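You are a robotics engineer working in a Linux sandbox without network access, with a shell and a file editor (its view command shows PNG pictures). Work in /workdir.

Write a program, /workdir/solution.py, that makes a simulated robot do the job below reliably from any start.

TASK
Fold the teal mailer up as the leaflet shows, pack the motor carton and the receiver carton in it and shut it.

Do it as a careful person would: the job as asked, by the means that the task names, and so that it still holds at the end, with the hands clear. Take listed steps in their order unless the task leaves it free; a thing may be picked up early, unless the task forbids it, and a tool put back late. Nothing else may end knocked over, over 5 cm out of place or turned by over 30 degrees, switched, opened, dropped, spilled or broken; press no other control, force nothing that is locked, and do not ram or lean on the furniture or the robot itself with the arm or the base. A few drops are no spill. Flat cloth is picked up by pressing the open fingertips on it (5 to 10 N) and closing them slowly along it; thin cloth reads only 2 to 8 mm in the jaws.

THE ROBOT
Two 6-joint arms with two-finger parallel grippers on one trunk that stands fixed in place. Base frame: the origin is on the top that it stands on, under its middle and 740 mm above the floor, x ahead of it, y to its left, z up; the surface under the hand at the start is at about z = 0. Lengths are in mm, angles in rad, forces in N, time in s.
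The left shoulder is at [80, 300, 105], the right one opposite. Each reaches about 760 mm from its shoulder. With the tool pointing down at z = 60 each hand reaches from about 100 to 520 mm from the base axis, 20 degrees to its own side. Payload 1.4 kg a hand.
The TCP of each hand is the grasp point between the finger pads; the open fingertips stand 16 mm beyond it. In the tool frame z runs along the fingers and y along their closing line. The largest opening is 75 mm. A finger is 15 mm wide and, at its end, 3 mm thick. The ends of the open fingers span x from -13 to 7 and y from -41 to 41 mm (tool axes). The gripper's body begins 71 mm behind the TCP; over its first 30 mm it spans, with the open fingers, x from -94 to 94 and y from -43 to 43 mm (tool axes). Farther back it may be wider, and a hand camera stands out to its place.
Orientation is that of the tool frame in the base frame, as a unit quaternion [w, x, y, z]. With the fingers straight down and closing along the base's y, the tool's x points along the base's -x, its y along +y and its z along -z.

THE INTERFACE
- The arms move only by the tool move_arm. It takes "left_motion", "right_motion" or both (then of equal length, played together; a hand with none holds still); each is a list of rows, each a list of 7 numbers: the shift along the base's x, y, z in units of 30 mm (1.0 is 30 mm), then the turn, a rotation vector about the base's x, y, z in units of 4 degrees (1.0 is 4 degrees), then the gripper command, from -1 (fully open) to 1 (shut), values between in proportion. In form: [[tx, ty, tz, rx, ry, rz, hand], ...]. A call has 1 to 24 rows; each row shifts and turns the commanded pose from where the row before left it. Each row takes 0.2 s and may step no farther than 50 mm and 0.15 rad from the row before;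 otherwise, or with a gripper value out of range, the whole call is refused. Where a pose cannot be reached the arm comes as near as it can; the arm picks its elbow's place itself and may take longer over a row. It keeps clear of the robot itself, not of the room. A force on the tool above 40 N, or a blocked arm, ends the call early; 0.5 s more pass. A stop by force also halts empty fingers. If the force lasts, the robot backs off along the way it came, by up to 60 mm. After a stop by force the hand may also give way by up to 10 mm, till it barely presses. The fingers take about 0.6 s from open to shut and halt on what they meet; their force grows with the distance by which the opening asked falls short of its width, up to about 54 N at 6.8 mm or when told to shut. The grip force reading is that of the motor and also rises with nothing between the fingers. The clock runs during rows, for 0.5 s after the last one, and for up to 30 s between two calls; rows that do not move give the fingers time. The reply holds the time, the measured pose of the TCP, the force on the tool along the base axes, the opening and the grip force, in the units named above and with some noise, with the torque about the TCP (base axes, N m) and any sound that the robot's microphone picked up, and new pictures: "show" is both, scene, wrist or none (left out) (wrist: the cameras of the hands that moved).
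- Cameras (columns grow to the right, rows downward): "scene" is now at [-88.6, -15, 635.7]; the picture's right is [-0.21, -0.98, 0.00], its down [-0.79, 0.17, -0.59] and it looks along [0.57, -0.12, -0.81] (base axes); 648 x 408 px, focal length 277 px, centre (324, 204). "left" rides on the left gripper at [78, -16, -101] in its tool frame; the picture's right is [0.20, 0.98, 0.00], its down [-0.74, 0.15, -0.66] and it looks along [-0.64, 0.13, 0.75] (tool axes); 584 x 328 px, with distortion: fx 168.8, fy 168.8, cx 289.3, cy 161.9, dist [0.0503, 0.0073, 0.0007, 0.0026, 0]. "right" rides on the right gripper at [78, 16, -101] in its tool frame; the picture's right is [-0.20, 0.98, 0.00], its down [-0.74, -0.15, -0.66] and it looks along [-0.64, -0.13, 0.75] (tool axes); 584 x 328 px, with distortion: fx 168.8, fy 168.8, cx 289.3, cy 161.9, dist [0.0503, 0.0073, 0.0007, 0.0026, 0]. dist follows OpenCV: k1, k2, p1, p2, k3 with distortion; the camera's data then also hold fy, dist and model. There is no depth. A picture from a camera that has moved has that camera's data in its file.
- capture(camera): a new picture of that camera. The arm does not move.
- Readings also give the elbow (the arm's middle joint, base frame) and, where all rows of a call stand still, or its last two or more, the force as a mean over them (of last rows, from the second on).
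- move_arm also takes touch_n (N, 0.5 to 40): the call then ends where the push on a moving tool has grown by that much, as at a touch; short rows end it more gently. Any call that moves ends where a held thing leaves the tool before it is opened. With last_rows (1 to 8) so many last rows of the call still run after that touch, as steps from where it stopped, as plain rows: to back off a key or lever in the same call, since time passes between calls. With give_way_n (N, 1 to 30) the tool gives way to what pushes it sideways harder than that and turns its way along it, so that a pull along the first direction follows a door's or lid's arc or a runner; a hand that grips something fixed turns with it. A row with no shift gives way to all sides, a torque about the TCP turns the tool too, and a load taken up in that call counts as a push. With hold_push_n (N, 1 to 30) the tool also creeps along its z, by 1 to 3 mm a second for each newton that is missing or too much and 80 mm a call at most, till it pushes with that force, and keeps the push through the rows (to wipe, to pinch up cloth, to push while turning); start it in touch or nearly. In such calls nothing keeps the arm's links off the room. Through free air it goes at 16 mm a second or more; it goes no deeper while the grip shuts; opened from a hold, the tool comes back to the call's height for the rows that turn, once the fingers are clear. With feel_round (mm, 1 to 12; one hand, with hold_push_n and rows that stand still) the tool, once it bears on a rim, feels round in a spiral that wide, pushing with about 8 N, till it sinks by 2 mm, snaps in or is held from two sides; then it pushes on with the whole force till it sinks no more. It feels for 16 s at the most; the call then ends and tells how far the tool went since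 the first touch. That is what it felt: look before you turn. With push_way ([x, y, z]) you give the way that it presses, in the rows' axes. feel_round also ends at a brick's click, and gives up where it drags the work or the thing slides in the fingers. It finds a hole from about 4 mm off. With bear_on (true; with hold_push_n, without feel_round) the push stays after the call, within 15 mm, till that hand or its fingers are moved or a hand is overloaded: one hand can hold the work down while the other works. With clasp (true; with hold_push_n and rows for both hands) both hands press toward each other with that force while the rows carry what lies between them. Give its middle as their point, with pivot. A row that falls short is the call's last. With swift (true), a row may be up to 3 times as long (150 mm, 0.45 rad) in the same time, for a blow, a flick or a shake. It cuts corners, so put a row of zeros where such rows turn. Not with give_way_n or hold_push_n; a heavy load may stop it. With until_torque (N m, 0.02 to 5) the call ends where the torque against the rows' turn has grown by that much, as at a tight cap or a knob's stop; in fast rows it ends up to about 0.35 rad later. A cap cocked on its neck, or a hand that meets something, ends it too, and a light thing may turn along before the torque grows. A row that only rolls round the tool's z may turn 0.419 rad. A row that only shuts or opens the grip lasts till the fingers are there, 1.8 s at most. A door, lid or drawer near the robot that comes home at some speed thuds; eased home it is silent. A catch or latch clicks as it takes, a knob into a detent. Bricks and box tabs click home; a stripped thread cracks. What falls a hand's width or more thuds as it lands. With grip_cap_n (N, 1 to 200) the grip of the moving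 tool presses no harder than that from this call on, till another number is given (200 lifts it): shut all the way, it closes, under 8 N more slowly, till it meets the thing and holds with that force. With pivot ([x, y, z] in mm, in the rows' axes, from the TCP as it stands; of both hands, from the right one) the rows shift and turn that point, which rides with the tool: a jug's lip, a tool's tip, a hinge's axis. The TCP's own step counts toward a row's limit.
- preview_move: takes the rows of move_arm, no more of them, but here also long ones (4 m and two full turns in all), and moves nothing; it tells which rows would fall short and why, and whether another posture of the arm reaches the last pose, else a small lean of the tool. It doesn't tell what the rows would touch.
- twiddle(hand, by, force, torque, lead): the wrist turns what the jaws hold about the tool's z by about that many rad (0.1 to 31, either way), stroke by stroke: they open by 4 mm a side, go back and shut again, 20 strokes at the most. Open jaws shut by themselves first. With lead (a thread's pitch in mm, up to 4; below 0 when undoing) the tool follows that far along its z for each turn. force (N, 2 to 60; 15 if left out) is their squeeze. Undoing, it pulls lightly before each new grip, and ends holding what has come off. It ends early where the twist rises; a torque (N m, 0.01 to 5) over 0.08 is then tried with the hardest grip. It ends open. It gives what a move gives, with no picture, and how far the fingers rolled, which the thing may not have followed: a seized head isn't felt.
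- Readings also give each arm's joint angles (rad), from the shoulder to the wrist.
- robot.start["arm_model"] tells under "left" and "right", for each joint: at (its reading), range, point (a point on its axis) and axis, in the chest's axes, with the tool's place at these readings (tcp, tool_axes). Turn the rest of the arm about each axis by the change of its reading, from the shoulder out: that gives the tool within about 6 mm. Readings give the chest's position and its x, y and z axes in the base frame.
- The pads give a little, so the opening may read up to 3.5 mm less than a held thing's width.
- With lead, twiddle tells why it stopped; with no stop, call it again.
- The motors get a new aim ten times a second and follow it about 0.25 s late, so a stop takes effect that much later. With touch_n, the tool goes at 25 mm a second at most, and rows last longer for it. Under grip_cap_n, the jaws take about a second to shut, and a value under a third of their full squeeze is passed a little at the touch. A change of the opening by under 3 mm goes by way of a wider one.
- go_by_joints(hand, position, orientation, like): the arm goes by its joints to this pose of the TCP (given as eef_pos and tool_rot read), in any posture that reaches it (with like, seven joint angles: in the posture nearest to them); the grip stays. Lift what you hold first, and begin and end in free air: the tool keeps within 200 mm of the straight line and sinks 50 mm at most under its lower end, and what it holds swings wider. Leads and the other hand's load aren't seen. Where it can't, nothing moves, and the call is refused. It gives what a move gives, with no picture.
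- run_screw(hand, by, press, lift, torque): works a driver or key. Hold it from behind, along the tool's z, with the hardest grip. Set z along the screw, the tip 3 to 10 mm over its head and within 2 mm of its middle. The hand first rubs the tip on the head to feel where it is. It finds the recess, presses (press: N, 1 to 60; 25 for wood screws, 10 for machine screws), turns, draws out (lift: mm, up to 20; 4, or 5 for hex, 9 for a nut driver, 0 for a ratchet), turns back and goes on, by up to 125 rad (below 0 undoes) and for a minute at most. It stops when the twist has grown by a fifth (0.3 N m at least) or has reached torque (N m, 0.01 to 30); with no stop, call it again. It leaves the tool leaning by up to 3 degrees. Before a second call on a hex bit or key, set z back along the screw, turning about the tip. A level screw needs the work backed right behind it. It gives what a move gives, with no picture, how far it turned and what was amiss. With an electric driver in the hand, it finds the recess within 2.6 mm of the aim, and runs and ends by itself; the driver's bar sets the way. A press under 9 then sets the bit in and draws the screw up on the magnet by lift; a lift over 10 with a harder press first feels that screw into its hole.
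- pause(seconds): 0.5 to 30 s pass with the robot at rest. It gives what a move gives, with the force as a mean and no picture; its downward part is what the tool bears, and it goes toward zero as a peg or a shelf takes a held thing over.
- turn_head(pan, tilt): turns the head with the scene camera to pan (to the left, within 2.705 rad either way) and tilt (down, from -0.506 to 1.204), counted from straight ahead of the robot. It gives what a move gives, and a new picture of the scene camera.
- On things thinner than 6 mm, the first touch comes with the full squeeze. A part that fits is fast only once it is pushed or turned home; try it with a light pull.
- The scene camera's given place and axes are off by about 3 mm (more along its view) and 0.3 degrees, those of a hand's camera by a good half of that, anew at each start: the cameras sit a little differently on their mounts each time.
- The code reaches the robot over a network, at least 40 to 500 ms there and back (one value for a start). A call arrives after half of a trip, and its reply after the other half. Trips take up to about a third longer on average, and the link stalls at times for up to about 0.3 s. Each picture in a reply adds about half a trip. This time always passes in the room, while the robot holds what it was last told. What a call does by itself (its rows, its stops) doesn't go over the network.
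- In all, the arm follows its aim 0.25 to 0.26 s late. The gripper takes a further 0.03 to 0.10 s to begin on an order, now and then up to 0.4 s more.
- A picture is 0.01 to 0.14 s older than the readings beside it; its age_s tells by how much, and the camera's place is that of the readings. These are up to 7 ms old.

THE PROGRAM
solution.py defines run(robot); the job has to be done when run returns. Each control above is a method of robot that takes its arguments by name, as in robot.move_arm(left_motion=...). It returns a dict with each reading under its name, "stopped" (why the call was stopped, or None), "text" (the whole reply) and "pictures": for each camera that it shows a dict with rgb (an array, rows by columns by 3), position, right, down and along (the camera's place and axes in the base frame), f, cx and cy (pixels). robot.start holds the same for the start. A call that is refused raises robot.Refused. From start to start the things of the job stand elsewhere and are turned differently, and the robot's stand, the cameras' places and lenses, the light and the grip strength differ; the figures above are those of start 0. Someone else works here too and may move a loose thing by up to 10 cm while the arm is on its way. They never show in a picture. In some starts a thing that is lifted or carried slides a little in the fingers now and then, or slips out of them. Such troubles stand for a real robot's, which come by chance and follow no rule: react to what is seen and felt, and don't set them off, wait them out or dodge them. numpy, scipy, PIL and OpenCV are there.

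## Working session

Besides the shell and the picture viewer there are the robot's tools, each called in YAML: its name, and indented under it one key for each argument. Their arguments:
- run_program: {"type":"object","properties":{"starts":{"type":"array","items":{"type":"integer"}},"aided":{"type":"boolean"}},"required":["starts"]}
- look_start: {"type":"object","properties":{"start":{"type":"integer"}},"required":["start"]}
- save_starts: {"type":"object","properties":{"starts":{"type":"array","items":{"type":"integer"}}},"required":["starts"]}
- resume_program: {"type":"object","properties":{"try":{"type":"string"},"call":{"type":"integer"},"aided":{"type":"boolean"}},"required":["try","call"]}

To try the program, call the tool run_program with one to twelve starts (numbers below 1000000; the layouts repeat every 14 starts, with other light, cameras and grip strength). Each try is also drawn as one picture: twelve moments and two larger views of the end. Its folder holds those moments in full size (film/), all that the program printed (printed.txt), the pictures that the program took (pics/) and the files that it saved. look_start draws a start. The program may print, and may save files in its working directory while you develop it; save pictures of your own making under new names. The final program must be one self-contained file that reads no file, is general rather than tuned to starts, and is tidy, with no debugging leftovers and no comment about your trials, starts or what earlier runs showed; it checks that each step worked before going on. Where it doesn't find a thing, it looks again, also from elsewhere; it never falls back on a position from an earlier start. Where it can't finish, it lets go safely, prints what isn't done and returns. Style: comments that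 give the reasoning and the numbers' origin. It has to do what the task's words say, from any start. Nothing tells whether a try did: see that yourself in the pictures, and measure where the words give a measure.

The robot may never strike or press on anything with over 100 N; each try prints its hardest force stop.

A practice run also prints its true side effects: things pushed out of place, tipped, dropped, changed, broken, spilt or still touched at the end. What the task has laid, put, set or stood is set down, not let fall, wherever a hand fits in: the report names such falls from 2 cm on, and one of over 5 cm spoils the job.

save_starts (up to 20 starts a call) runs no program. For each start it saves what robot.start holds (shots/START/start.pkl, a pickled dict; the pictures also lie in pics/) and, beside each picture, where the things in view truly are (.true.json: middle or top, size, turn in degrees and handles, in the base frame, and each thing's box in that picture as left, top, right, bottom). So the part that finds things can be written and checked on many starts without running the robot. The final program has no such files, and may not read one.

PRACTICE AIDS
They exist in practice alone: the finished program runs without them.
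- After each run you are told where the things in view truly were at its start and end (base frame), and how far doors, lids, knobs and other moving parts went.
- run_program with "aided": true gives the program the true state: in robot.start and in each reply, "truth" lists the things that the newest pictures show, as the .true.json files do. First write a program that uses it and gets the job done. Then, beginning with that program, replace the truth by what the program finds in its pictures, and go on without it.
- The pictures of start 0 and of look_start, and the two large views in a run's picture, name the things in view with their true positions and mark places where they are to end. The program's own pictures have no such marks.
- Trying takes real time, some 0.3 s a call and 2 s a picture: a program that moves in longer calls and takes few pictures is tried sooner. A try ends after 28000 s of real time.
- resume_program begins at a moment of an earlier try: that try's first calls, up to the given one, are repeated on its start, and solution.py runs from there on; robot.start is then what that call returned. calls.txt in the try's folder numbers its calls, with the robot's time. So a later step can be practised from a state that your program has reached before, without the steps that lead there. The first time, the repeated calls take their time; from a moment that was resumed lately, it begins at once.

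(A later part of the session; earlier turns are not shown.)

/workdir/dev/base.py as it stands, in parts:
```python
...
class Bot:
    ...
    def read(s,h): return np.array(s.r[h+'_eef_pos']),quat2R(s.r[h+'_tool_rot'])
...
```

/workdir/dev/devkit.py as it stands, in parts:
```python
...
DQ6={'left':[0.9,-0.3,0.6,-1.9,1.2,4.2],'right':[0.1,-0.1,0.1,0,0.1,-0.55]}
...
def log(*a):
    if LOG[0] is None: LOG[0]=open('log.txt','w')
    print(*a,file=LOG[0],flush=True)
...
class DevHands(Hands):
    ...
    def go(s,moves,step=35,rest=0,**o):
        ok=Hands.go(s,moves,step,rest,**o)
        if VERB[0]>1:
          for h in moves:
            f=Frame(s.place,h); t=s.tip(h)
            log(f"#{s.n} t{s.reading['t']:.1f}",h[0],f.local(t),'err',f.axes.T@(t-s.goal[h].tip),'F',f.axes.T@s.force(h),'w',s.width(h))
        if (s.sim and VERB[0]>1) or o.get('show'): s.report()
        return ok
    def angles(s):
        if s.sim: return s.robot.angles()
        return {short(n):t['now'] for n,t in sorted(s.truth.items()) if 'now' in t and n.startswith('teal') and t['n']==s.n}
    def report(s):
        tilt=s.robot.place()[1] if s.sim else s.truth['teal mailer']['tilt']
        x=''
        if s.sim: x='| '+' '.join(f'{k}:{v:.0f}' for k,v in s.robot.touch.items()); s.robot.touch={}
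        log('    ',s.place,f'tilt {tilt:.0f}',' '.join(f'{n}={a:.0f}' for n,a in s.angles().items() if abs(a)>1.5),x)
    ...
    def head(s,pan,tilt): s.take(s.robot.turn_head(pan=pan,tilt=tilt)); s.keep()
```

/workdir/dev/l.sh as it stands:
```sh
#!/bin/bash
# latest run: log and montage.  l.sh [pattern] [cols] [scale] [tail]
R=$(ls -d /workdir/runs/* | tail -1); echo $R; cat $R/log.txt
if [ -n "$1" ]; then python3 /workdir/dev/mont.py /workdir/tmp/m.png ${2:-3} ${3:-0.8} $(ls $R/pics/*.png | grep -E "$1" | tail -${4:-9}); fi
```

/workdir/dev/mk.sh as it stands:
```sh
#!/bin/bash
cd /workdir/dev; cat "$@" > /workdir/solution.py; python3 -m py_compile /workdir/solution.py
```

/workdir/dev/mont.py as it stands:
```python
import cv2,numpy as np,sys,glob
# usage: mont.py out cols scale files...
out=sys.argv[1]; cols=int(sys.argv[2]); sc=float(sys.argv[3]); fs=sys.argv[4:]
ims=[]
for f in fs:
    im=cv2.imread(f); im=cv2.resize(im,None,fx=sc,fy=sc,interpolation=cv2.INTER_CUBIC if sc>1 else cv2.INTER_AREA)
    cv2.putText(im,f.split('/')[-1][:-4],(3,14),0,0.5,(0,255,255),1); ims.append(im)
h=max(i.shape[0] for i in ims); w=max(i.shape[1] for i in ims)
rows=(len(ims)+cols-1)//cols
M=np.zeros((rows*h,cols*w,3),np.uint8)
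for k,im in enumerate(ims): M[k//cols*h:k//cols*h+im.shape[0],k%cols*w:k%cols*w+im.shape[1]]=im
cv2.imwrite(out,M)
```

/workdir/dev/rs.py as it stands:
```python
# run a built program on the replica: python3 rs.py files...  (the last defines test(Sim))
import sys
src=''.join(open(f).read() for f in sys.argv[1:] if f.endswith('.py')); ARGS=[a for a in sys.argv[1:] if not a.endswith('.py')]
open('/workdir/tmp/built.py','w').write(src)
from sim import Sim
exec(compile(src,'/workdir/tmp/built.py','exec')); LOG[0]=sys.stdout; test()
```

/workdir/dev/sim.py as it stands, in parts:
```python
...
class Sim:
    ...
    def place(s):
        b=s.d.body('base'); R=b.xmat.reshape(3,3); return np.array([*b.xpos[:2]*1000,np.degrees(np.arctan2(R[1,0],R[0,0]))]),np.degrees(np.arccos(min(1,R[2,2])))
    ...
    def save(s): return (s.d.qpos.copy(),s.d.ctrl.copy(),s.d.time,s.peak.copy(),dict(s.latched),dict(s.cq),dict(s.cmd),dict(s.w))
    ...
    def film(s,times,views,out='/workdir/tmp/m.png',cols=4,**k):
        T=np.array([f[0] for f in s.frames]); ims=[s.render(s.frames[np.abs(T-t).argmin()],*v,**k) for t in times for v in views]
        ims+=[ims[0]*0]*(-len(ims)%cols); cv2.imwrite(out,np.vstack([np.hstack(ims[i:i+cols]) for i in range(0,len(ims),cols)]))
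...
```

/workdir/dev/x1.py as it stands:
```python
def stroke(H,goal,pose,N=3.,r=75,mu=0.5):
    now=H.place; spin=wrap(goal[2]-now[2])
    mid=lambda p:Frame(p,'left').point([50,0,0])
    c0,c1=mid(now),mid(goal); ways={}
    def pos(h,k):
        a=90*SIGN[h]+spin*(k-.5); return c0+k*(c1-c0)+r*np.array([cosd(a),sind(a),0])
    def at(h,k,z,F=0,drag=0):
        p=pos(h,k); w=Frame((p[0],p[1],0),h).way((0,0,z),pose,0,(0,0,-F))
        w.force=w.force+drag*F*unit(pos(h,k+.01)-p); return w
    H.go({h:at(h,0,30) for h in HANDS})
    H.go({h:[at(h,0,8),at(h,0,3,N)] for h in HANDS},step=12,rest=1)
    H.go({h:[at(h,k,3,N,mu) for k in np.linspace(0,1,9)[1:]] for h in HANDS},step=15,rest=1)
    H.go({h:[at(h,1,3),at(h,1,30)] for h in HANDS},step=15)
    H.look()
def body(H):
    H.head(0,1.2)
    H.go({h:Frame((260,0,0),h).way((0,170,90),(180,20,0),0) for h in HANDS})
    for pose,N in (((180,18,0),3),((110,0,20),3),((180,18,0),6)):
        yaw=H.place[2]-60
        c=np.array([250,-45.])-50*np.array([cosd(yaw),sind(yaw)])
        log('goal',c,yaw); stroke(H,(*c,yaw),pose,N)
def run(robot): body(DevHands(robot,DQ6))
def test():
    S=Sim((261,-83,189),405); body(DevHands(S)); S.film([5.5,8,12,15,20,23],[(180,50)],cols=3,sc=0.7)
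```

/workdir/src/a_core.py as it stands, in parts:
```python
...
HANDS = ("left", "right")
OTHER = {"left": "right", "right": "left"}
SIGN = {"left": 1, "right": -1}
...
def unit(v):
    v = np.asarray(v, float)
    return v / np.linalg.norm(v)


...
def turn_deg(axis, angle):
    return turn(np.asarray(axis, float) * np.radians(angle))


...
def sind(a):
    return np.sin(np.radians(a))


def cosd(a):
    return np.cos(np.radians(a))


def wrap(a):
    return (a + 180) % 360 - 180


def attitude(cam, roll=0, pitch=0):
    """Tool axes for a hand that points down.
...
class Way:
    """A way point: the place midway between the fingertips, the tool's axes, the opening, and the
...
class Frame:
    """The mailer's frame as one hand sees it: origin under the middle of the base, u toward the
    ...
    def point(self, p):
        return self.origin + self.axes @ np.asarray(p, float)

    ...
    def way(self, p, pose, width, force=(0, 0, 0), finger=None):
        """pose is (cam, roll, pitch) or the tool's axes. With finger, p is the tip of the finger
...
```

```bash
cd /workdir/dev; cat > t1.py <<'EOF'
def test():
    import mujoco
    S=Sim((261,-83,189),405); H=DevHands(S); VERB[0]=0
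    H.go({h:Frame((260,0,0),h).way((0,170,90),(180,20,0),0) for h in HANDS})
    snap=S.snap
    def sn():
        snap(); f=np.zeros(6); out={}
        for j,(a,b) in enumerate(S.d.contact.geom):
            mujoco.mj_contactForce(S.m,S.d,j,f); k=S.gn[a]+'/'+S.gn[b]
            if f[0]>0.2: o=out.setdefault(k,np.zeros(2)); o+=[f[0],np.hypot(f[1],f[2])]
        print(round(S.d.time,1),S.place()[0],out)
    S.snap=sn
    yaw=H.place[2]-60; c=np.array([250,-45.])-50*np.array([cosd(yaw),sind(yaw)])
    stroke(H,(*c,yaw),(180,18,0),6)
EOF
python3 rs.py ../src/a_core.py devkit.py x1.py t1.py | sed 's/array//g' | tail -32
```

```text
2.4 [ 261.  -83. -171.] {}
2.6 [ 261.  -83. -171.] {}
2.8 [ 261.  -83. -171.] {}
3.0 [ 261.  -83. -171.] {}
3.2 [ 261.  -83. -171.] {}
3.5 [ 261.  -83. -171.] {}
3.7 [ 261.  -83. -171.] {}
3.9 [ 261.  -83. -171.] {}
4.1 [ 261.  -83. -171.] {'table/base': ([5.4, 0.9]), 'table/back': ([5.2, 0.8]), 'table/Rbe': ([1. , 0.4]), 'table/Rout': ([1. , 0.3]), 'left_padb/back': ([6.3, 1.4]), 'right_pada/base': ([6.3, 0.9])}
4.3 [ 261.  -83. -171.] {'table/base': ([4.5, 1.2]), 'table/front': ([2.1, 0.9]), 'table/Rfe': ([0.7, 0.3]), 'table/back': ([7.5, 2. ]), 'table/Lbe': ([1. , 0.4]), 'table/Rbe': ([1.6, 0.6]), 'table/Lout': ([1. , 0.4]), 'table/Rout': ([1.4, 0.4]), 'left_padb/back': ([10. ,  1.8]), 'right_pada/base': ([9.6, 1.6])}
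4.5 [ 261.  -83. -171.] {'table/base': ([7.3, 1.4]), 'table/back': ([8.2, 1.4]), 'table/Lbe': ([1.9, 0.3]), 'table/Rbe': ([1.9, 0.5]), 'table/Lout': ([2.4, 0.6]), 'table/Rout': ([2.4, 0.3]), 'left_padb/back': ([11.6,  2.2]), 'right_pada/base': ([12.1,  1.9])}
4.8 [ 261.  -83. -171.] {'table/base': ([8.4, 1.5]), 'table/back': ([8.4, 1.4]), 'table/Lbe': ([2.2, 0.3]), 'table/Rbe': ([1.4, 0.5]), 'table/Lout': ([2.8, 0.6]), 'table/Rout': ([1.5, 0.6]), 'left_padb/back': ([10.8,  1.9]), 'right_pada/base': ([13.5,  2.2])}
5.0 [ 261.2  -82.8 -171.2] {'table/base': ([8.8, 3.5]), 'table/front': ([1.5, 0.6]), 'table/back': ([1.9, 0.8]), 'table/lid': ([0.9, 0.3]), 'table/Lbe': ([0.4, 0.2]), 'left_padb/back': ([6.9, 3.6]), 'right_pada/base': ([6.6, 3.4])}
5.2 [ 263.3  -80.9 -173.6] {'table/front': ([0.3, 0.1]), 'table/Rout': ([0.3, 0.1]), 'right_pada/base': ([0.3, 0.3])}
5.4 [ 265.5  -79.  -176.1] {'table/base': ([12.9,  5.2]), 'table/front': ([0.3, 0.1]), 'table/Lout': ([5.3, 2.1]), 'left_padb/back': ([4. , 3.4]), 'right_pada/base': ([14.9,  6.8])}
5.6 [ 267.5  -77.  -178.6] {'table/base': ([10.8,  4.3]), 'table/front': ([0.8, 0.3]), 'table/Lout': ([0.3, 0.1]), 'left_padb/back': ([3.1, 2.4]), 'right_pada/base': ([9. , 4.4])}
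5.8 [269.4 -74.7 178.7] {'table/base': ([6.2, 2.5]), 'table/back': ([9.1, 3.7]), 'left_padb/back': ([14.7,  6.1])}
6.0 [271.3 -72.3 176.2] {'table/base': ([14.4,  5.8]), 'table/front': ([1.3, 0.5]), 'table/back': ([2.6, 1. ]), 'table/lid': ([2. , 0.8]), 'table/Lwing': ([0.5, 0.2]), 'table/Lbe': ([0.6, 0.2]), 'table/Lout': ([0.2, 0.1]), 'table/Rout': ([3.1, 1.3]), 'left_padb/back': ([12.3,  5.6]), 'right_pada/base': ([11.6,  8.4])}
6.2 [272.6 -70.  173.7] {'table/front': ([0.5, 0.2]), 'table/back': ([0.7, 0.3]), 'table/lid': ([0.4, 0.2]), 'table/Lbe': ([0.4, 0.2]), 'left_padb/back': ([1.4, 1.1]), 'right_pada/base': ([0.3, 0.4])}
6.4 [273.7 -67.2 171.2] {'table/base': ([13.6,  5.5]), 'table/Lout': ([5.1, 2. ]), 'left_padb/back': ([4.6, 3.8]), 'right_pada/base': ([14.4,  9.2])}
6.6 [275.7 -65.9 169.1] {'table/front': ([0.7, 0.3]), 'left_padb/back': ([0.5, 0.6])}
6.8 [277.6 -65.9 167. ] {'table/front': ([0.2, 0.1]), 'table/Lfe': ([0.2, 0.1]), 'table/Rfe': ([0.2, 0.1]), 'table/back': ([13.7,  5.5]), 'table/lid': ([1.4, 0.6]), 'table/Lbe': ([1.9, 0.8]), 'left_padb/back': ([10.5,  5.5]), 'right_pada/base': ([6.4, 4.4])}
7.0 [282.9 -67.5 163.7] {'table/base': ([10.4,  4.2]), 'table/back': ([11.1,  4.4]), 'table/Lbe': ([1.4, 0.6]), 'table/Lout': ([2.8, 1.1]), 'left_padb/back': ([13.3,  7.8]), 'right_pada/base': ([10.9,  5. ])}
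7.2 [289.8 -70.9 158.8] {'left_padb/Rbe': ([0.5, 0.5])}
7.4 [296.3 -74.6 154.1] {'table/base': ([13.2,  5.3]), 'table/back': ([0.9, 0.4]), 'table/Rbe': ([1.2, 0.5]), 'left_padb/Rbe': ([14.5,  6. ])}
7.6 [299.3 -75.8 152.2] {'table/base': ([3.2, 1. ]), 'table/back': ([4. , 1.5]), 'table/Rbe': ([1.5, 0.6]), 'table/Rout': ([1.3, 0.5]), 'left_padb/Rbe': ([6.1, 2.8]), 'right_pada/back': ([3.4, 1.2])}
7.9 [299.3 -75.8 152.2] {'table/base': ([3.5, 1.1]), 'table/back': ([4.6, 1.6]), 'table/Rbe': ([1.3, 0.5]), 'table/Rout': ([1.2, 0.5]), 'left_padb/Rbe': ([6.2, 2.7]), 'right_pada/back': ([4.2, 1.5])}
8.1 [299.3 -75.8 152.1] {'table/base': ([2.5, 0.7]), 'table/back': ([3.4, 1.2]), 'table/Rbe': ([0.8, 0.3]), 'table/Rout': ([0.9, 0.4]), 'left_padb/Rbe': ([4.4, 2. ]), 'right_pada/back': ([3.1, 0.9])}
8.3 [299.3 -75.8 152.1] {'table/base': ([1.2, 0.4]), 'table/back': ([1.6, 0.6]), 'table/Rout': ([0.4, 0.2]), 'left_padb/Rbe': ([1.7, 1. ]), 'right_pada/back': ([1.6, 0.4])}
8.5 [299.3 -75.9 152.1] {}
8.7 [299.3 -75.9 152.1] {}
9.0 [299.3 -75.9 152.1] {}
```

```bash
cd /workdir/dev; cat > x1.py <<'EOF'
def stroke(H,goal,pose,N=3.,r=75,mu=0.5,step=15):
    now=H.place; spin=wrap(goal[2]-now[2])
    mid=lambda p:Frame(p,'left').point([50,0,0])
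    c0,c1=mid(now),mid(goal); ways={}
    def pos(h,k):
        a=90*SIGN[h]+spin*(k-.5); return c0+k*(c1-c0)+r*np.array([cosd(a),sind(a),0])
    def at(h,k,z,F=0,drag=0):
        p=pos(h,k); w=Frame((p[0],p[1],0),h).way((0,0,z),pose,0,(0,0,-F))
        w.force=w.force+drag*F*unit(pos(h,k+.01)-p); return w
    H.go({h:at(h,0,30) for h in HANDS})
    H.go({h:[at(h,0,8),at(h,0,3,N)] for h in HANDS},step=12,rest=1)
    H.go({h:[at(h,k,3,N,mu) for k in np.linspace(0,1,9)[1:]] for h in HANDS},step=step,rest=1)
    H.go({h:[at(h,1,3),at(h,1,30)] for h in HANDS},step=15)
    H.report()
def twist(H,h,p,spin,N,step):
    c=Frame(H.place,'left').point(p); f=Frame((c[0],c[1],0),'left'); a0=180-spin/2
    H.go({h:f.way((0,0,30),(a0,0,0),75)})
    H.go({h:[f.way((0,0,8),(a0,0,0),75),f.way((0,0,3),(a0,0,0),75,(0,0,-N))]},step=12,rest=1)
    H.go({h:f.way((0,0,3),(a0+spin,0,0),75,(0,0,-N))},step=step,rest=1)
    H.go({h:f.way((0,0,30),(a0+spin,0,0),75)},step=15); H.report()
def body(H):
    H.head(0,1.2)
    H.go({h:Frame((260,0,0),h).way((0,170,90),(180,20,0),0) for h in HANDS})
    for pose,N,step,r in (((180,18,0),5,5,75),((180,18,0),5,3,75),((180,10,0),8,6,90)):
        yaw=H.place[2]-60
        c=np.array([250,-45.])-50*np.array([cosd(yaw),sind(yaw)])
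        log('goal',c,yaw); stroke(H,(*c,yaw),pose,N,r,step=step)
    H.go({'left':Frame((260,0,0),'left').way((0,270,120),(180,0,0),0),'right':Frame((260,0,0),'right').way((0,170,90),(180,0,0),75)})
    twist(H,'right',(80,0,0),-90,6,6); twist(H,'right',(0,0,0),-90,6,6)
def run(robot): body(DevHands(robot,DQ6))
def test():
    S=Sim((261,-83,189),405); body(DevHands(S))
EOF
python3 rs.py ../src/a_core.py devkit.py x1.py | grep -v '^#' | grep -v '| .'; ./mk.sh ../src/a_core.py devkit.py x1.py
```

```text
     [ 261.  -83. -171.] tilt 0  | 
goal [281.5 -83.9] -231.0000066202916
     [ 261.  -83. -171.] tilt 0  | 
     [297.7 -77.8 148.7] tilt 0  | 
goal [248.9 -95. ] 88.68668846534902
     [297.7 -77.8 148.7] tilt 0  | 
     [277.2 -92.8 114.8] tilt 0  | 
goal [221.2 -85.9] 54.842497515759135
     [277.2 -92.8 114.8] tilt 0  | 
     [247.8 -95.8  83.2] tilt 0  | 
     [247.8 -95.8  83.2] tilt 0  | 
     [247.8 -95.8  83.2] tilt 0  | 
     [256.4 -99.3  67.7] tilt 0  | 
     [256.4 -99.3  67.7] tilt 0  | 
     [ 294.  -101.5   64.6] tilt 0  | 
```

run_program:
  starts: [6]
  aided: true

```text
start 6: the program ran to its end; ended at 72 s after 26 calls; force stops 0; side effects: none; picture: runs/025_start6/film.png
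truly, at the start (base frame, mm): teal mailer middle [261.0, -83.0, 2.0], turned 99.0 degrees; motor carton middle [277.0, -357.0, 10.0], turned -53.0 degrees; teal mailer inside top [257.0, -84.0, 3.0], turned 99.0 degrees; receiver carton middle [250.0, 218.0, 9.0], turned -4.0 degrees; teal mailer left inner wall middle [288.0, -262.0, 2.0], turned to -0.0 degrees (shut 90.0, open 0.0); teal mailer left front ear middle [353.0, -171.0, 2.0], turned to -0.0 degrees (shut 90.0, open 0.0); teal mailer left wall top middle [283.0, -229.0, 2.0], turned to -0.0 degrees (shut 90.0, open 0.0); teal mailer left outer wall middle [278.0, -196.0, 2.0], turned to -0.0 degrees (shut 90.0, open 0.0); teal mailer left back ear middle [199.0, -195.0, 2.0], turned to 0.0 degrees (shut 90.0, open 0.0); teal mailer front wall middle [339.0, -71.0, 2.0], turned to 0.0 degrees (shut 90.0, open 0.0); teal mailer right inner wall middle [233.0, 96.0, 2.0], turned to -0.0 degrees (shut 90.0, open 0.0); teal mailer right front ear middle [322.0, 29.0, 2.0], turned to -0.0 degrees (shut 90.0, open 0.0); teal mailer right wall top middle [238.0, 63.0, 2.0], turned to -0.0 degrees (shut 90.0, open 0.0); teal mailer left lid wing middle [120.0, -200.0, 2.0], turned to 0.0 degrees (shut 90.0, open 0.0); teal mailer back wall middle [182.0, -95.0, 2.0], turned to -0.0 degrees (shut 90.0, open 0.0); teal mailer right outer wall middle [243.0, 30.0, 2.0], turned to -0.0 degrees (shut 90.0, open 0.0)
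truly, at the end (base frame, mm): teal mailer middle [291.0, -99.0, 2.0], turned -8.0 degrees; motor carton middle [277.0, -357.0, 10.0], turned -53.0 degrees; teal mailer inside top [291.0, -95.0, 3.0], turned -8.0 degrees; receiver carton middle [250.0, 218.0, 9.0], turned -4.0 degrees; teal mailer back wall middle [301.0, -20.0, 2.0], turned to 0.0 degrees (shut 90.0, open 0.0); teal mailer front wall middle [280.0, -178.0, 2.0], turned to 0.2 degrees (shut 90.0, open 0.0); teal mailer left outer wall middle [178.0, -84.0, 2.0], turned to 0.0 degrees (shut 90.0, open 0.0); teal mailer left back ear middle [201.0, -8.0, 2.0], turned to 0.5 degrees (shut 90.0, open 0.0); teal mailer left front ear middle [180.0, -163.0, 2.0], turned to 0.0 degrees (shut 90.0, open 0.0); teal mailer left wall top middle [144.0, -79.0, 2.0], turned to -0.0 degrees (shut 90.0, open 0.0); teal mailer right outer wall middle [404.0, -115.0, 2.0], turned to 0.1 degrees (shut 90.0, open 0.0); teal mailer right back ear middle [402.0, -36.0, 2.0], turned to 0.5 degrees (shut 90.0, open 0.0); teal mailer right front ear middle [380.0, -190.0, 2.0], turned to 0.1 degrees (shut 90.0, open 0.0); teal mailer lid middle [312.0, 57.0, 2.0], turned to -0.0 degrees (shut 90.0, open 0.0); teal mailer left inner wall middle [111.0, -75.0, 2.0], turned to -0.0 degrees (shut 90.0, open 0.0); teal mailer left lid wing middle [219.0, 69.0, 2.0], turned to 0.4 degrees (shut 90.0, open 0.0)
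truly, parts that move: teal mailer left inner wall turns from 90 (shut) to 0 (open) degrees: -0 at the start, -0 to -0 on the way, -0 at the end; teal mailer left front ear turns from 90 (shut) to 0 (open) degrees: -0 at the start, -0 to 0.1 on the way, 0 at the end; teal mailer left wall top turns from 90 (shut) to 0 (open) degrees: -0 at the start, -0 to -0 on the way, -0 at the end; teal mailer left outer wall turns from 90 (shut) to 0 (open) degrees: -0 at the start, -0 to 0.3 on the way, 0 at the end; teal mailer left back ear turns from 90 (shut) to 0 (open) degrees: 0 at the start, 0 to 0.5 on the way, 0.5 at the end; teal mailer front wall turns from 90 (shut) to 0 (open) degrees: 0 at the start, 0 to 0.2 on the way, 0.2 at the end; teal mailer right inner wall turns from 90 (shut) to 0 (open) degrees: -0 at the start, -0 to -0 on the way, -0 at the end; teal mailer right front ear turns from 90 (shut) to 0 (open) degrees: -0 at the start, -0 to 0.1 on the way, 0.1 at the end
```

```bash
cd /workdir/dev; ./l.sh | grep -v '^#'
```

```text
/workdir/runs/025_start6
goal [281.5 -83.9] -231.0
     [286. -79. 151.] tilt 0  
goal [250.9 -95. ] 91.0
     [265. -86. 118.] tilt 0  
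goal [223.5 -87.4] 58.0
     [244. -93.  86.] tilt 0  
     [269. -95.  83.] tilt 0  
     [291. -99.  82.] tilt 0  
```

```bash
cd /workdir/dev; cat > ops.py <<'EOF'
def arc(hinge,r,a,off=0):
    """point at distance r along a panel that has turned by a from the direction +1, off toward its outside"""
    return np.array([hinge+r*cosd(a)+off*sind(a),1.5+r*sind(a)-off*cosd(a)])
def ramp(a,xs,ys): return np.array([np.interp(a,xs,y) for y in np.array(ys,float).T]) if np.ndim(ys)>1 else np.interp(a,xs,ys)
class Job:
    def __init__(s,H): s.H=H
    def f(s,h): return Frame(s.H.place,h)
    def park(s,hands=HANDS,width=0):
        s.H.go({h:Frame((235,-20,0),h).way((-20,235,110),(150,20,10),width) for h in hands})
    def press(s,h,p,pose,N,high=70):
        f=s.f(h); H=s.H
        H.go({h:[f.way((p[0],p[1],high),pose,0),f.way((p[0],p[1],14),pose,0)]},step=25)
        H.go({h:[f.way((p[0],p[1],4),pose,0),f.way((p[0],p[1],4),pose,0,(0,0,-N))]},step=6,rest=1)
    def release(s,h,high=70):
        g=s.H.goal[h]; s.H.go({h:[Way(force=(0,0,0)),Way(g.tip*[1,1,0]+[0,0,high])]},step=20)
    def back_wall(s,h,peak=160):
        H=s.H; f=s.f(h)
        s.press(OTHER[h],(0,135),(180,25,0),14)
        H.go({h:[f.way((222,130,60),(180,68,0),0),f.way((222,100,-25),(180,68,0),0),f.way((222,48,-28),(180,68,0),0)]},step=25)
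        ways=[]
        for a in np.arange(0,peak+1,8):
            u,z=arc(49,173,a,8); ways.append(f.way((u,48,z),(180,ramp(a,[20,90,160],[68,55,25]),0),0))
        H.go({h:ways},step=25,rest=1); H.report()
        H.go({h:ways[-2:8:-1]},step=25)
        u,z=arc(49,173,70,15); H.go({h:f.way((u,170,z),(180,55,0),0)})
        s.release(OTHER[h]); s.park()
    def scoop(s,f,p,out,pose_of,N=5):
        pass
    def front_wall(s,h,peak=165):
        H=s.H; f=s.f(h); o=OTHER[h]
        s.press(o,(22,28),(90,0,25),14,high=80)
        W=lambda u,v,z,roll,F=(0,0,0),w=60:f.way((u,v,z),attitude(90,-roll,0) if 0 else turn_deg([0,1,0],-roll)@attitude(90,0,22),w,F,finger=(-1,0,0))
        H.go({h:[W(-122,25,60,12),W(-120,25,10,12)]},step=25)
        H.go({h:[W(-119,25,1,12,(0,0,-2)),W(-109.5,25,1,12,(2,0,-2)),W(-109.5,25,1,12,(5,0,-1))]},step=4,rest=1)
        ways=[]
        for a in (4,8,12,16,20):
            u,z=arc(49,60.5,a); ways.append(W(-u,25,z-1,12+a,(5*cosd(a),0,-5*sind(a)+2.3)))
        H.go({h:ways},step=4,rest=1); H.report()
EOF
cat > t1.py <<'EOF'
def test():
    S=Sim((235,-20,0),345); H=DevHands(S); J=Job(H); J.park(); t0=S.d.time
    J.back_wall('left'); pickle.dump(S.save(),open('/workdir/tmp/s1.pkl','wb'))
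    S.film(np.linspace(t0+4,S.d.time-3,12),[(150,25)],cols=4,sc=0.65,c=(290,0,90))
EOF
python3 rs.py ../src/a_core.py devkit.py ops.py t1.py
```

```text
#1 t1.8 l [-23.2 235.4 111.2] err [-3.2  0.4  1.2] F [ 0.4 -0.3 -0.6] w 0
#1 t1.8 r [-22.8 235.  111.2] err [-2.8  0.   1.2] F [ 0.3 -0.3 -1. ] w 0
     [235. -20.  -0.] tilt 0  | 
#2 t3.7 r [ -2.4 135.   12.5] err [-2.4  0.  -1.5] F [0.3 0.7 1.3] w 0
     [235. -20.  -0.] tilt 0  | 
#3 t5.4 r [ -1.6 134.8   3.8] err [-1.6 -0.2 -0.2] F [  0.2   0.4 -13.4] w 0
     [235.  -19.9  -0. ] tilt 0  | r_pad/Rout:19
#4 t9.3 l [219.9  45.  -28. ] err [-2.1 -2.8  0. ] F [0.2 1.2 0.4] w 0
     [235.  -19.7  -0. ] tilt 0  | r_pad/Rout:20
#5 t14.0 l [-97.   46.4  71.1] err [ 2.9 -6.2  2.9] F [-0.2  1.1  0.1] w 0
     [226.8 -19.    3.2] tilt 0 back=129 lid=41 tuck=2 | r_pad/Rout:21 l_f1/tuck:2 l_f0/tuck:2 l_pad/tuck:2 r_rail/Rwing:2
     [226.8 -19.    3.2] tilt 0 back=129 lid=41 tuck=2 | 
#6 t16.5 l [122.9  40.8 160.9] err [ 2.1  0.6 -2.7] F [-0.4 -0.4 -0.2] w 0
     [226.8 -18.9   3.2] tilt 0 back=68 lid=22 | l_pad/tuck:1 r_pad/Rout:19 l_f0/tuck:0 l_f1/tuck:0
#7 t17.6 l [141.5 164.  158.1] err [ 1.8  2.7 -0.9] F [-0.5 -1.9 -1.2] w 0
     [226.8 -18.9   3.2] tilt 0 back=68 lid=22 | r_pad/Rout:19
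#8 t19.5 r [  0.8 133.1  72.9] err [ 0.1 -3.3  2.9] F [ 0.2  0.8 -0.2] w 0
     [226.8 -18.8   3.2] tilt 0 back=68 lid=22 | r_pad/Rout:17
#9 t21.2 l [  1.1 233.8 110.7] err [-0.2 -0.3  0.7] F [-0.   0.  -0.3] w 0
#9 t21.2 r [-24.5 235.6 110.7] err [0.4 0.5 0.7] F [-0.1 -0.4 -1. ] w 0
     [226.8 -18.8   3.2] tilt 0 back=68 lid=22 | 
```

View /workdir/tmp/m.png

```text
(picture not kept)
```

```bash
cd /workdir/dev; python3 - <<'EOF'
s=open('ops.py').read()
i=s.index('    def back_wall')
s=s[:i]+'''    def back_wall(s,h,peak=168):
        H=s.H; f=s.f(h)
        s.press(OTHER[h],(0,137),(180,28,0),16)
        H.go({h:[f.way((222,130,60),(180,68,0),0),f.way((222,100,-25),(180,68,0),0),f.way((222,48,-28),(180,68,0),0)]},step=25)
        def W(a,off=8):
            u,z=arc(49,ramp(a,[85,135,165],[173,75,52]),a,off)
            return f.way((u,ramp(a,[90,140],[48,25]),z),(180,ramp(a,[20,80,165],[68,50,15]),ramp(a,[70,110,165],[0,-30,-8])),0,
                         np.array([-sind(a),0,cosd(a)])*ramp(a,[85,165],[0.8,3]))
        H.go({h:[W(a,ramp(a,[90,130],[8,3])) for a in np.linspace(0,peak,22)]},step=22,rest=1); H.report()
        H.go({h:[f.way((5,40,40),(180,25,-20),0),f.way((50,60,70),(180,40,-35),0),f.way((115,100,95),(180,55,-25),0),f.way((125,190,100),(180,50,-10),0)]},step=25)
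        s.release(OTHER[h]); s.park()
    def front_wall(s,h,peak=168):
        H=s.H; f=s.f(h); o=OTHER[h]
        s.press(o,(24,25),(90,0,25),15,high=80)
        W=lambda u,v,z,tilt,F=(0,0,0),w=60:f.way((u,v,z),turn_deg([0,1,0],-tilt)@attitude(90,0,22),w,F,finger=(-1,0,0))
        H.go({h:[W(-122,150,60,12),W(-122,25,60,12),W(-120,25,10,12)]},step=25)
        H.go({h:[W(-119,25,1,12,(0,0,-2)),W(-109.5,25,1,12,(2,0,-2)),W(-109.5,25,1,12,(5,0,-1))]},step=4,rest=1)
        ways=[]
        for a in (4,8,12,16,20):
            u,z=arc(49,60.5,a); ways.append(W(-u,25,z-1,12+a,(5*cosd(a),0,-5*sind(a)+2.3)))
        H.go({h:ways},step=4,rest=1); H.report()
'''
open('ops.py','w').write(s)
EOF
cat > t1.py <<'EOF'
def test():
    S=Sim((235,-20,0),345); H=DevHands(S); J=Job(H); J.park(); t0=S.d.time
    J.back_wall('left'); pickle.dump(S.save(),open('/workdir/tmp/s1.pkl','wb')); t1=S.d.time
    J.front_wall('left')
    S.film(list(np.linspace(t0+10,t1-4,6))+[S.d.time-2,S.d.time],[(140,25)],cols=4,sc=0.65,c=(250,0,90),size=(300,260))
EOF
python3 rs.py ../src/a_core.py devkit.py ops.py t1.py
```

```text
#1 t1.8 l [-23.2 235.4 111.2] err [-3.2  0.4  1.2] F [ 0.4 -0.3 -0.6] w 0
#1 t1.8 r [-22.8 235.  111.2] err [-2.8  0.   1.2] F [ 0.3 -0.3 -1. ] w 0
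     [235. -20.  -0.] tilt 0  | 
#2 t3.7 r [ -2.3 137.   12.6] err [-2.3 -0.  -1.4] F [0.3 0.7 1.1] w 0
     [235. -20.  -0.] tilt 0  | 
#3 t5.4 r [ -1.5 136.9   4. ] err [-1.5 -0.2 -0. ] F [  0.2   0.3 -15.5] w 0
     [235.  -19.9  -0. ] tilt 0  | r_pad/Rout:19
#4 t9.3 l [219.9  45.1 -28. ] err [-2.1 -2.8  0. ] F [0.2 1.2 0.4] w 0
     [235.  -19.8  -0. ] tilt 0  | r_pad/Rout:20
#6 t17.5 l [-29.6  31.4  34.6] err [-29.7   6.4  19.4] F [  2.2  -2.5 -11.9] w 0
     [233.9 -20.    0.6] tilt 0 back=138 lid=63 tuck=-11 Lbe=-8 Rbe=-8 | r_pad/Rout:44 l_f1/tuck:1 l_f0/tuck:2 l_pad/tuck:9 l_pad/lid:21
     [233.9 -20.    0.6] tilt 0 back=138 lid=63 tuck=-11 Lbe=-8 Rbe=-8 | 
  UNREACH left [333.8  70.   88.8] 1.6 [0.29, 0.74, 1.29, 1.52, 0.65, -0.14]
#7 t20.8 l [121.4 194.  101.2] err [1.2 2.7 1.2] F [-0.8 -1.9 -1.5] w 0
     [237.6 -19.9  -0.6] tilt 0 back=73 lid=42 | l_pad/lid:13 r_pad/Rout:29
#8 t22.7 r [ -0.2 135.3  72.5] err [ 0.8 -1.9  2.5] F [-0.1 -0.  -1.1] w 0
     [237.6 -19.7  -0.6] tilt 0 back=73 lid=42 | r_pad/Rout:22
#9 t24.2 l [-28.2 234.5 111.7] err [-3.   0.   1.7] F [ 0.3 -0.3 -1. ] w 0
#9 t24.2 r [-19.5 235.7 110.8] err [0.4 0.2 0.8] F [-0.2 -0.3 -1.1] w 0
     [237.6 -19.7  -0.6] tilt 0 back=73 lid=42 | 
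#10 t27.1 r [-70.  116.3  12.8] err [-2.1 -0.3 -1.2] F [0.  0.2 0.8] w 0
     [274.8  89.3  24.5] tilt 0 back=100 lid=62 | r_f2/Rwing:4 r_f3/tuck:1 r_f3/Rwing:3
#11 t28.8 r [-76.1 117.9   3.7] err [-1.5 -0.4 -0.3] F [  0.    0.1 -14.7] w 0
     [277.3  94.   25.6] tilt 0 back=102 lid=64 | r_f3/tuck:1 r_f3/Rwing:2 r_pad/Rfe:17
#12 t33.1 l [-114.    98.3    1.6] err [ 19.2  81.8 -14.7] F [  0.4 -12.6  -8.7] w 59.4
     [259.7  79.6  40.2] tilt 0 back=118 lid=79 tuck=3 Rbe=-3 Rout=3 | r_pad/Rfe:32 r_f3/tuck:4 r_f3/Rwing:3 l_f0/tuck:28 l_pad/front:14 l_pad/Lfe:12
#13 t35.0 l [-111.5   97.3    1.6] err [15.5 76.6 -5.6] F [  4.4 -16.2 -17.8] w 59.5
     [268.4  71.7  39.9] tilt 0 back=115 lid=83 tuck=3 Rbe=-2 Rout=3 | l_pad/front:18 l_pad/Lfe:11 l_f0/tuck:19 r_pad/Rfe:29 l_pad/table:19
#14 t37.5 l [-103.4   84.3   22.7] err [ 38.2  52.5 -14.4] F [  1.8 -13.7  -3.8] w 59.7
     [291.7  61.4  35. ] tilt 7 back=113 lid=79 tuck=2 Rfe=7 Rbe=-9 Rout=7 | l_pad/table:34 l_pad/front:9 l_f0/tuck:19 r_pad/Rfe:34
     [291.7  61.4  35. ] tilt 7 back=113 lid=79 tuck=2 Rfe=7 Rbe=-9 Rout=7 | 
```

View /workdir/tmp/m.png

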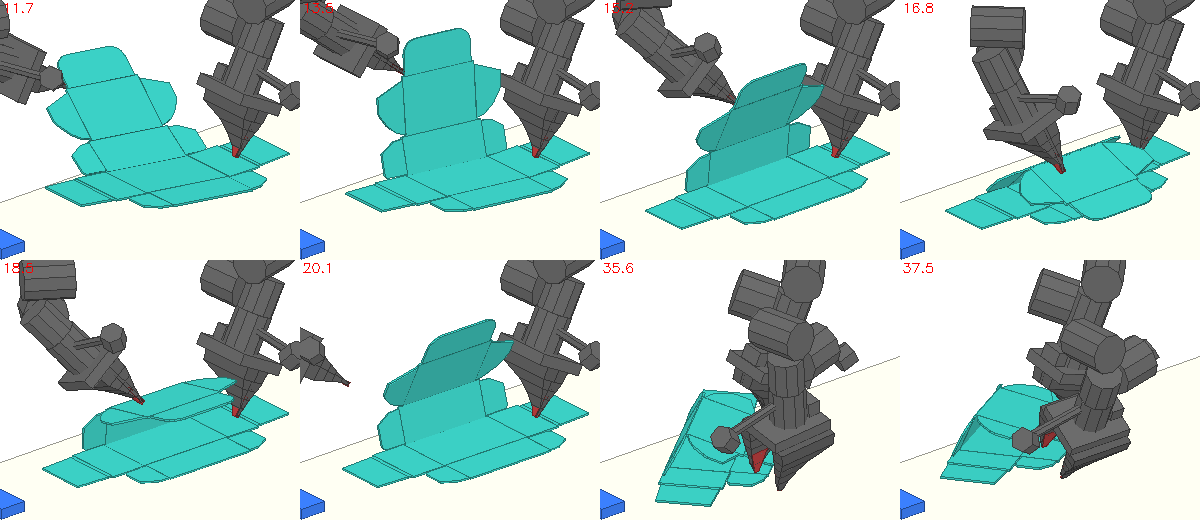

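```bash
cd /workdir/dev; python3 - <<'EOF'
s=open('ops.py').read()
i=s.index('    def back_wall'); j=s.index('    def front_wall')
s=s[:i]+'''    def back_wall(s,h,peak=168,first=112):
        H=s.H; f=s.f(h)
        s.press(OTHER[h],(0,137),(180,28,0),16)
        H.go({h:[f.way((222,130,60),(180,68,0),0),f.way((222,100,-25),(180,68,0),0),f.way((222,48,-28),(180,68,0),0)]},step=25)
        def W(a):
            u,z=arc(49,173,a,8)
            return f.way((u,48,z),(180,ramp(a,[20,90,160],[68,55,25]),0),0)
        H.go({h:[W(a) for a in np.linspace(0,first,15)]},step=25,rest=1); H.report()
        H.go({h:[W(a) for a in np.linspace(first,50,8)]+[Way(W(50).tip+f.axes@[0,110,0])]},step=25); H.report()
        f=s.f(h); a0=H.angles()['back']
        def W(a,off=4,v=62,F=0):
            u,z=arc(49,50,a,off)
            return f.way((u,v,z),(180,ramp(a,[60,100,165],[62,50,18]),ramp(a,[60,110,165],[-20,-25,-5])),0,np.array([-sind(a),0,cosd(a)])*F)
        H.go({h:[W(a0,22,170),W(a0,22)]},step=20); H.report()
        H.go({h:[W(a,F=2.8) for a in np.linspace(a0,peak,15)]},step=15,rest=1); H.report()
        H.go({h:[W(a) for a in np.linspace(peak,70,8)]+[W(70,12,190)]},step=20)
        s.release(OTHER[h]); s.park()
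'''+s[j:]
open('ops.py','w').write(s)
EOF
cat > t1.py <<'EOF'
def test():
    S=Sim((235,-20,0),345); H=DevHands(S); J=Job(H); J.park(); t0=S.d.time
    J.back_wall('left'); pickle.dump(S.save(),open('/workdir/tmp/s1.pkl','wb')); t1=S.d.time
    J.front_wall('left')
    S.film(list(np.linspace(t1-17,t1-4,6))+[S.d.time-2,S.d.time],[(110,25)],cols=4,sc=0.65,c=(250,0,90),size=(300,260))
EOF
python3 rs.py ../src/a_core.py devkit.py ops.py t1.py | tail -n +7
```

```text
     [235.  -19.9  -0. ] tilt 0  | r_pad/Rout:19
#4 t9.3 l [219.9  45.1 -28. ] err [-2.1 -2.8  0. ] F [0.2 1.2 0.4] w 0
     [235.  -19.8  -0. ] tilt 0  | r_pad/Rout:20
#5 t12.8 l [ -4.5  47.8 165.7] err [ 2.6 -0.   0.8] F [-0.5  0.1  0.2] w 0
     [234.  -19.8   0.4] tilt 0 back=104 lid=9 | r_pad/Rout:24 l_f1/tuck:1 l_f0/tuck:2 l_pad/tuck:2
     [234.  -19.8   0.4] tilt 0 back=104 lid=9 | 
#6 t17.1 l [170.4 159.1 128.4] err [ 1.5  2.9 -0.4] F [-0.3 -1.7 -0.9] w 0
     [233.8 -19.6   0.5] tilt 0 back=51 | l_pad/tuck:1 r_pad/Rout:21 l_f0/tuck:1 l_f1/tuck:1
     [233.8 -19.6   0.5] tilt 0 back=51 | 
#7 t20.0 l [96.3 60.8 27.2] err [-0.8 -1.2  0.3] F [0.4 0.8 0.4] w 0
     [233.9 -19.5   0.4] tilt 0 back=58 | r_pad/Rout:22 l_rail/Lwing:9
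     [233.9 -19.5   0.4] tilt 0 back=58 | 
#8 t23.7 l [20.2 60.5 33.2] err [-5.1 -0.4 17.4] F [ -1.3  -3.7 -12.8] w 0
     [216.8 -21.2   7.2] tilt 0 back=137 Lbe=-7 Rbe=-7 | l_rail/Lwing:1 r_pad/Rout:29 l_f0/back:1 l_f1/back:1 l_pad/back:11
     [216.8 -21.2   7.2] tilt 0 back=137 Lbe=-7 Rbe=-7 | 
#9 t27.8 l [139.8 173.2  44.1] err [ 1.2  1.6 -0.3] F [-1.3 -1.3 -1. ] w 0
     [206.7 -24.1  11.1] tilt 0 back=70 | l_pad/back:10 r_pad/Rout:23 l_f0/back:1 l_f1/back:1 l_rail/lid:0
#10 t29.7 r [  3.4 134.1  72.7] err [ 1.2 -1.9  2.7] F [-0.1 -0.  -1.2] w 0
     [206.7 -24.   11.1] tilt 0 back=70 | r_pad/Rout:20
#11 t31.4 l [ 52.4 233.1 111.6] err [-1.8  0.2  1.6] F [ 0.  -0.3 -1. ] w 0
#11 t31.4 r [-35.9 228.6 110.8] err [0.4 0.3 0.8] F [-0.1 -0.4 -1.1] w 0
     [206.7 -24.   11.1] tilt 0 back=70 | 
#12 t34.5 r [21.4 26.1 11. ] err [-2.6  1.1 -3. ] F [0.  0.4 2. ] w 0
     [206.7 -24.   11.1] tilt 0 back=70 | 
#13 t36.2 r [22.7 25.1  3.9] err [-1.2  0.3 -0.1] F [  0.1   0.  -14.7] w 0
     [206.8 -24.1  11.1] tilt 0 back=70 | r_pad/base:25
#14 t40.1 l [-81.6 173.5  89.4] err [  9.2 147.5  73.2] F [ 17.5 -22.6 -87. ] w 60.0
     [207.1 -24.9  11.1] tilt 0 back=70 | r_pad/base:27 l_m5/pole:124
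#15 t42.0 l [-74.1 153.9  82.7] err [  6.2 127.5  75.4] F [  28.9  -29.9 -101.5] w 60.0
     [207.2 -25.2  11.2] tilt 0 back=70 | l_m5/pole:133 r_pad/base:26
#16 t44.5 l [ -4.4 187.6 151.4] err [ 76.3 160.7 114.4] F [ 10.6 -31.7 -27. ] w 60.0
     [207.3 -25.6  11.2] tilt 0 back=70 | l_m5/pole:132 r_pad/base:26
     [207.3 -25.6  11.2] tilt 0 back=70 | 
```

View /workdir/tmp/m.png

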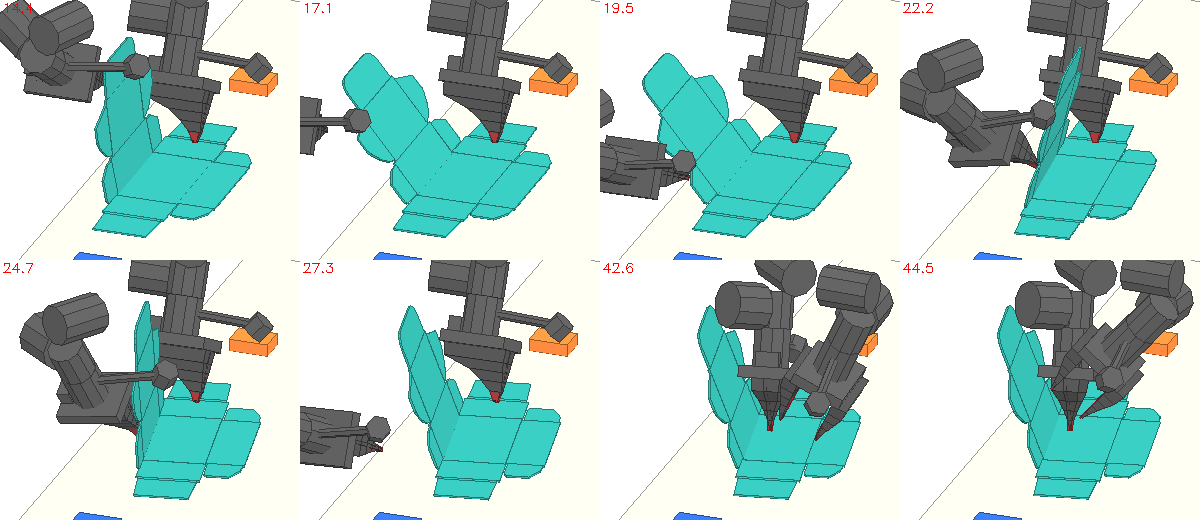

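```bash
cd /workdir/dev; cat > ops.py <<'EOF'
def arc(hinge,r,a,off=0):
    """point at distance r along a panel that has turned by a from the direction +1, off toward its outside"""
    return np.array([hinge+r*cosd(a)+off*sind(a),1.5+r*sind(a)-off*cosd(a)])
def ramp(a,xs,ys): return np.array([np.interp(a,xs,y) for y in np.array(ys,float).T]) if np.ndim(ys)>1 else np.interp(a,xs,ys)
HOME=(235,-20,0); QUARTER=(245,-40,90)
class Job:
    def __init__(s,H): s.H=H
    def f(s,h,spin=0): return Frame(s.H.place+[0,0,spin],h)
    def park(s,hands=HANDS,width=0):
        s.H.go({h:Frame(HOME,h).way((-20,235,110),(150,20,10),width) for h in hands})
    def press(s,f,h,p,pose,N,high=70):
        H=s.H
        H.go({h:[f.way((p[0],p[1],high),pose,0),f.way((p[0],p[1],14),pose,0)]},step=25)
        H.go({h:[f.way((p[0],p[1],4),pose,0),f.way((p[0],p[1],4),pose,0,(0,0,-N))]},step=6,rest=1)
    def release(s,h,high=70):
        g=s.H.goal[h]; s.H.go({h:[Way(force=(0,0,0)),Way(g.tip*[1,1,0]+[0,0,high])]},step=20)
    def stroke(s,spin,shift,r=92,u=10,N=5,step=6,mu=0.5):
        H=s.H; c0=s.f('left').point([u,0,0])
        def pos(h,k):
            a=90*SIGN[h]+spin*(k-.5); return c0+k*np.r_[shift,0]+r*np.array([cosd(a),sind(a),0])
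        def at(h,k,z,F=0,drag=0):
            p=pos(h,k); w=Frame((p[0],p[1],0),h).way((0,0,z),(180,16,0),0,(0,0,-F))
            w.force=w.force+drag*F*unit(pos(h,k+.01)-p); return w
        H.go({h:at(h,0,30) for h in HANDS})
        H.go({h:[at(h,0,8),at(h,0,4,N)] for h in HANDS},step=12,rest=1)
        H.go({h:[at(h,k,4,N,mu) for k in np.linspace(0,1,7)[1:]] for h in HANDS},step=step,rest=1)
        H.go({h:[at(h,1,4),at(h,1,30)] for h in HANDS},step=15)
    def drag(s,goal):
        H=s.H
        for _ in range(8):
            left=wrap(goal[2]-H.place[2]); d=np.array(goal[:2])-H.place[:2]; H.report()
            if abs(left)<8 and np.linalg.norm(d)<15: return
            n=max(1,abs(left)/45)
            s.stroke(np.clip(left/0.7,-70,70),d/n)
    def scoop(s,h,f,hinge,length,u,peak,crease=0.14):
        """f: a frame whose +v points from the hinge to the free edge"""
        H=s.H; edge=hinge+length
        W=lambda v,z,tilt,F=(0,0,0),w=70:f.way((u,v,z),(180,tilt,0),w,F,finger=(0,1,0))
        H.go({h:[W(edge+12,60,12),W(edge+10,10,12)]},step=25)
        H.go({h:[W(edge+9,1,12,(0,0,-2)),W(edge,1,12,(0,-2,-2)),W(edge,1,12,(0,-5,-1))]},step=4,rest=1)
        lift=crease/length*1000
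        def A(a,r,off,tilt,push,w=70):
            v,z=arc(hinge,r,a,off); return W(v,z,tilt,(0,-push*cosd(a)-lift*sind(a),-push*sind(a)+lift*cosd(a)),w)
        top=np.degrees(np.arcsin(22/length))
        H.go({h:[A(a,length,1,12+a*.6,5) for a in np.linspace(0,top,6)[1:]]},step=4,rest=1); H.report()
        return A,top
    def front_wall(s,h='right',peak=160):
        H=s.H; o=OTHER[h]; f=s.f(h,-90); g=s.f(o,-90)
        s.press(g,o,(0,15),(180,25,0),16)
        A,top=s.scoop(h,f,49,60.5,-25,peak)
        H.go({h:[A(a,60.5,1,ramp(a,[top,40],[25,45]),3) for a in np.linspace(top,40,5)[1:]]},step=5,rest=1); H.report()
        H.go({h:[A(40,60.5,25,45,0),A(40,90,25,45,0,0),A(0,85,-10,60,0,0)]},step=15); H.report()
    def back_wall(s,h,peak=168,first=112):
        H=s.H; f=s.f(h)
        s.press(s.f(OTHER[h]),OTHER[h],(0,137),(180,28,0),16)
        H.go({h:[f.way((222,130,60),(180,68,0),0),f.way((222,100,-25),(180,68,0),0),f.way((222,48,-28),(180,68,0),0)]},step=25)
        def W(a):
            u,z=arc(49,173,a,8)
            return f.way((u,48,z),(180,ramp(a,[20,90,160],[68,55,25]),0),0)
        H.go({h:[W(a) for a in np.linspace(0,first,15)]},step=25,rest=1); H.report()
        H.go({h:[W(a) for a in np.linspace(first,50,8)]+[Way(W(50).tip+f.axes@[0,110,0])]},step=25); H.report()
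        f=s.f(h); a0=H.angles()['back']
        def W(a,off=4,v=62,F=0):
            u,z=arc(49,50,a,off)
            return f.way((u,v,z),(180,ramp(a,[60,100,165],[62,50,18]),ramp(a,[60,110,165],[-20,-25,-5])),0,np.array([-sind(a),0,cosd(a)])*F)
        H.go({h:[W(a0,22,170),W(a0,22)]},step=20); H.report()
        H.go({h:[W(a,F=2.8) for a in np.linspace(a0,peak,15)]},step=15,rest=1); H.report()
        H.go({h:[W(a) for a in np.linspace(peak,70,8)]+[W(70,12,190)]},step=20)
        s.release(OTHER[h]); s.park()
EOF
cat > t1.py <<'EOF'
def test():
    VERB[0]=0
    for r,u,N,step,mu in ((75,50,5,6,.5),(92,10,5,6,.5),(92,10,2,6,.5),(92,10,10,6,.5),(92,10,5,12,.5),(92,10,5,3,.5),(92,10,5,6,0),(92,10,0,6,0)):
        S=Sim((240,-60,160),345); H=DevHands(S); J=Job(H)
        H.go({h:Frame((260,0,0),h).way((0,170,90),(180,20,0),0) for h in HANDS})
        J.stroke(-70,(0,0),r,u,N,step,mu); log(r,u,N,step,mu,H.place-[240,-60,160],[k for k in S.touch if 'pad' not in k])
EOF
python3 rs.py ../src/a_core.py devkit.py ops.py t1.py
```

```text
75 50 5 6 0.5 [-14.2 -27.5 -36.9] []
92 10 5 6 0.5 [-10.4  -7.7 -55.3] []
92 10 2 6 0.5 [  6.4 -11.6 -34.9] []
92 10 10 6 0.5 [ -9.6  -7.5 -58. ] []
92 10 5 12 0.5 [ -2.9 -11.7 -49.2] []
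92 10 5 3 0.5 [ -4.3 -10.4 -55.2] []
92 10 5 6 0 [  0.2  -5.9 -43.5] []
92 10 0 6 0 [ 0.3 -0.  -0.1] []
```

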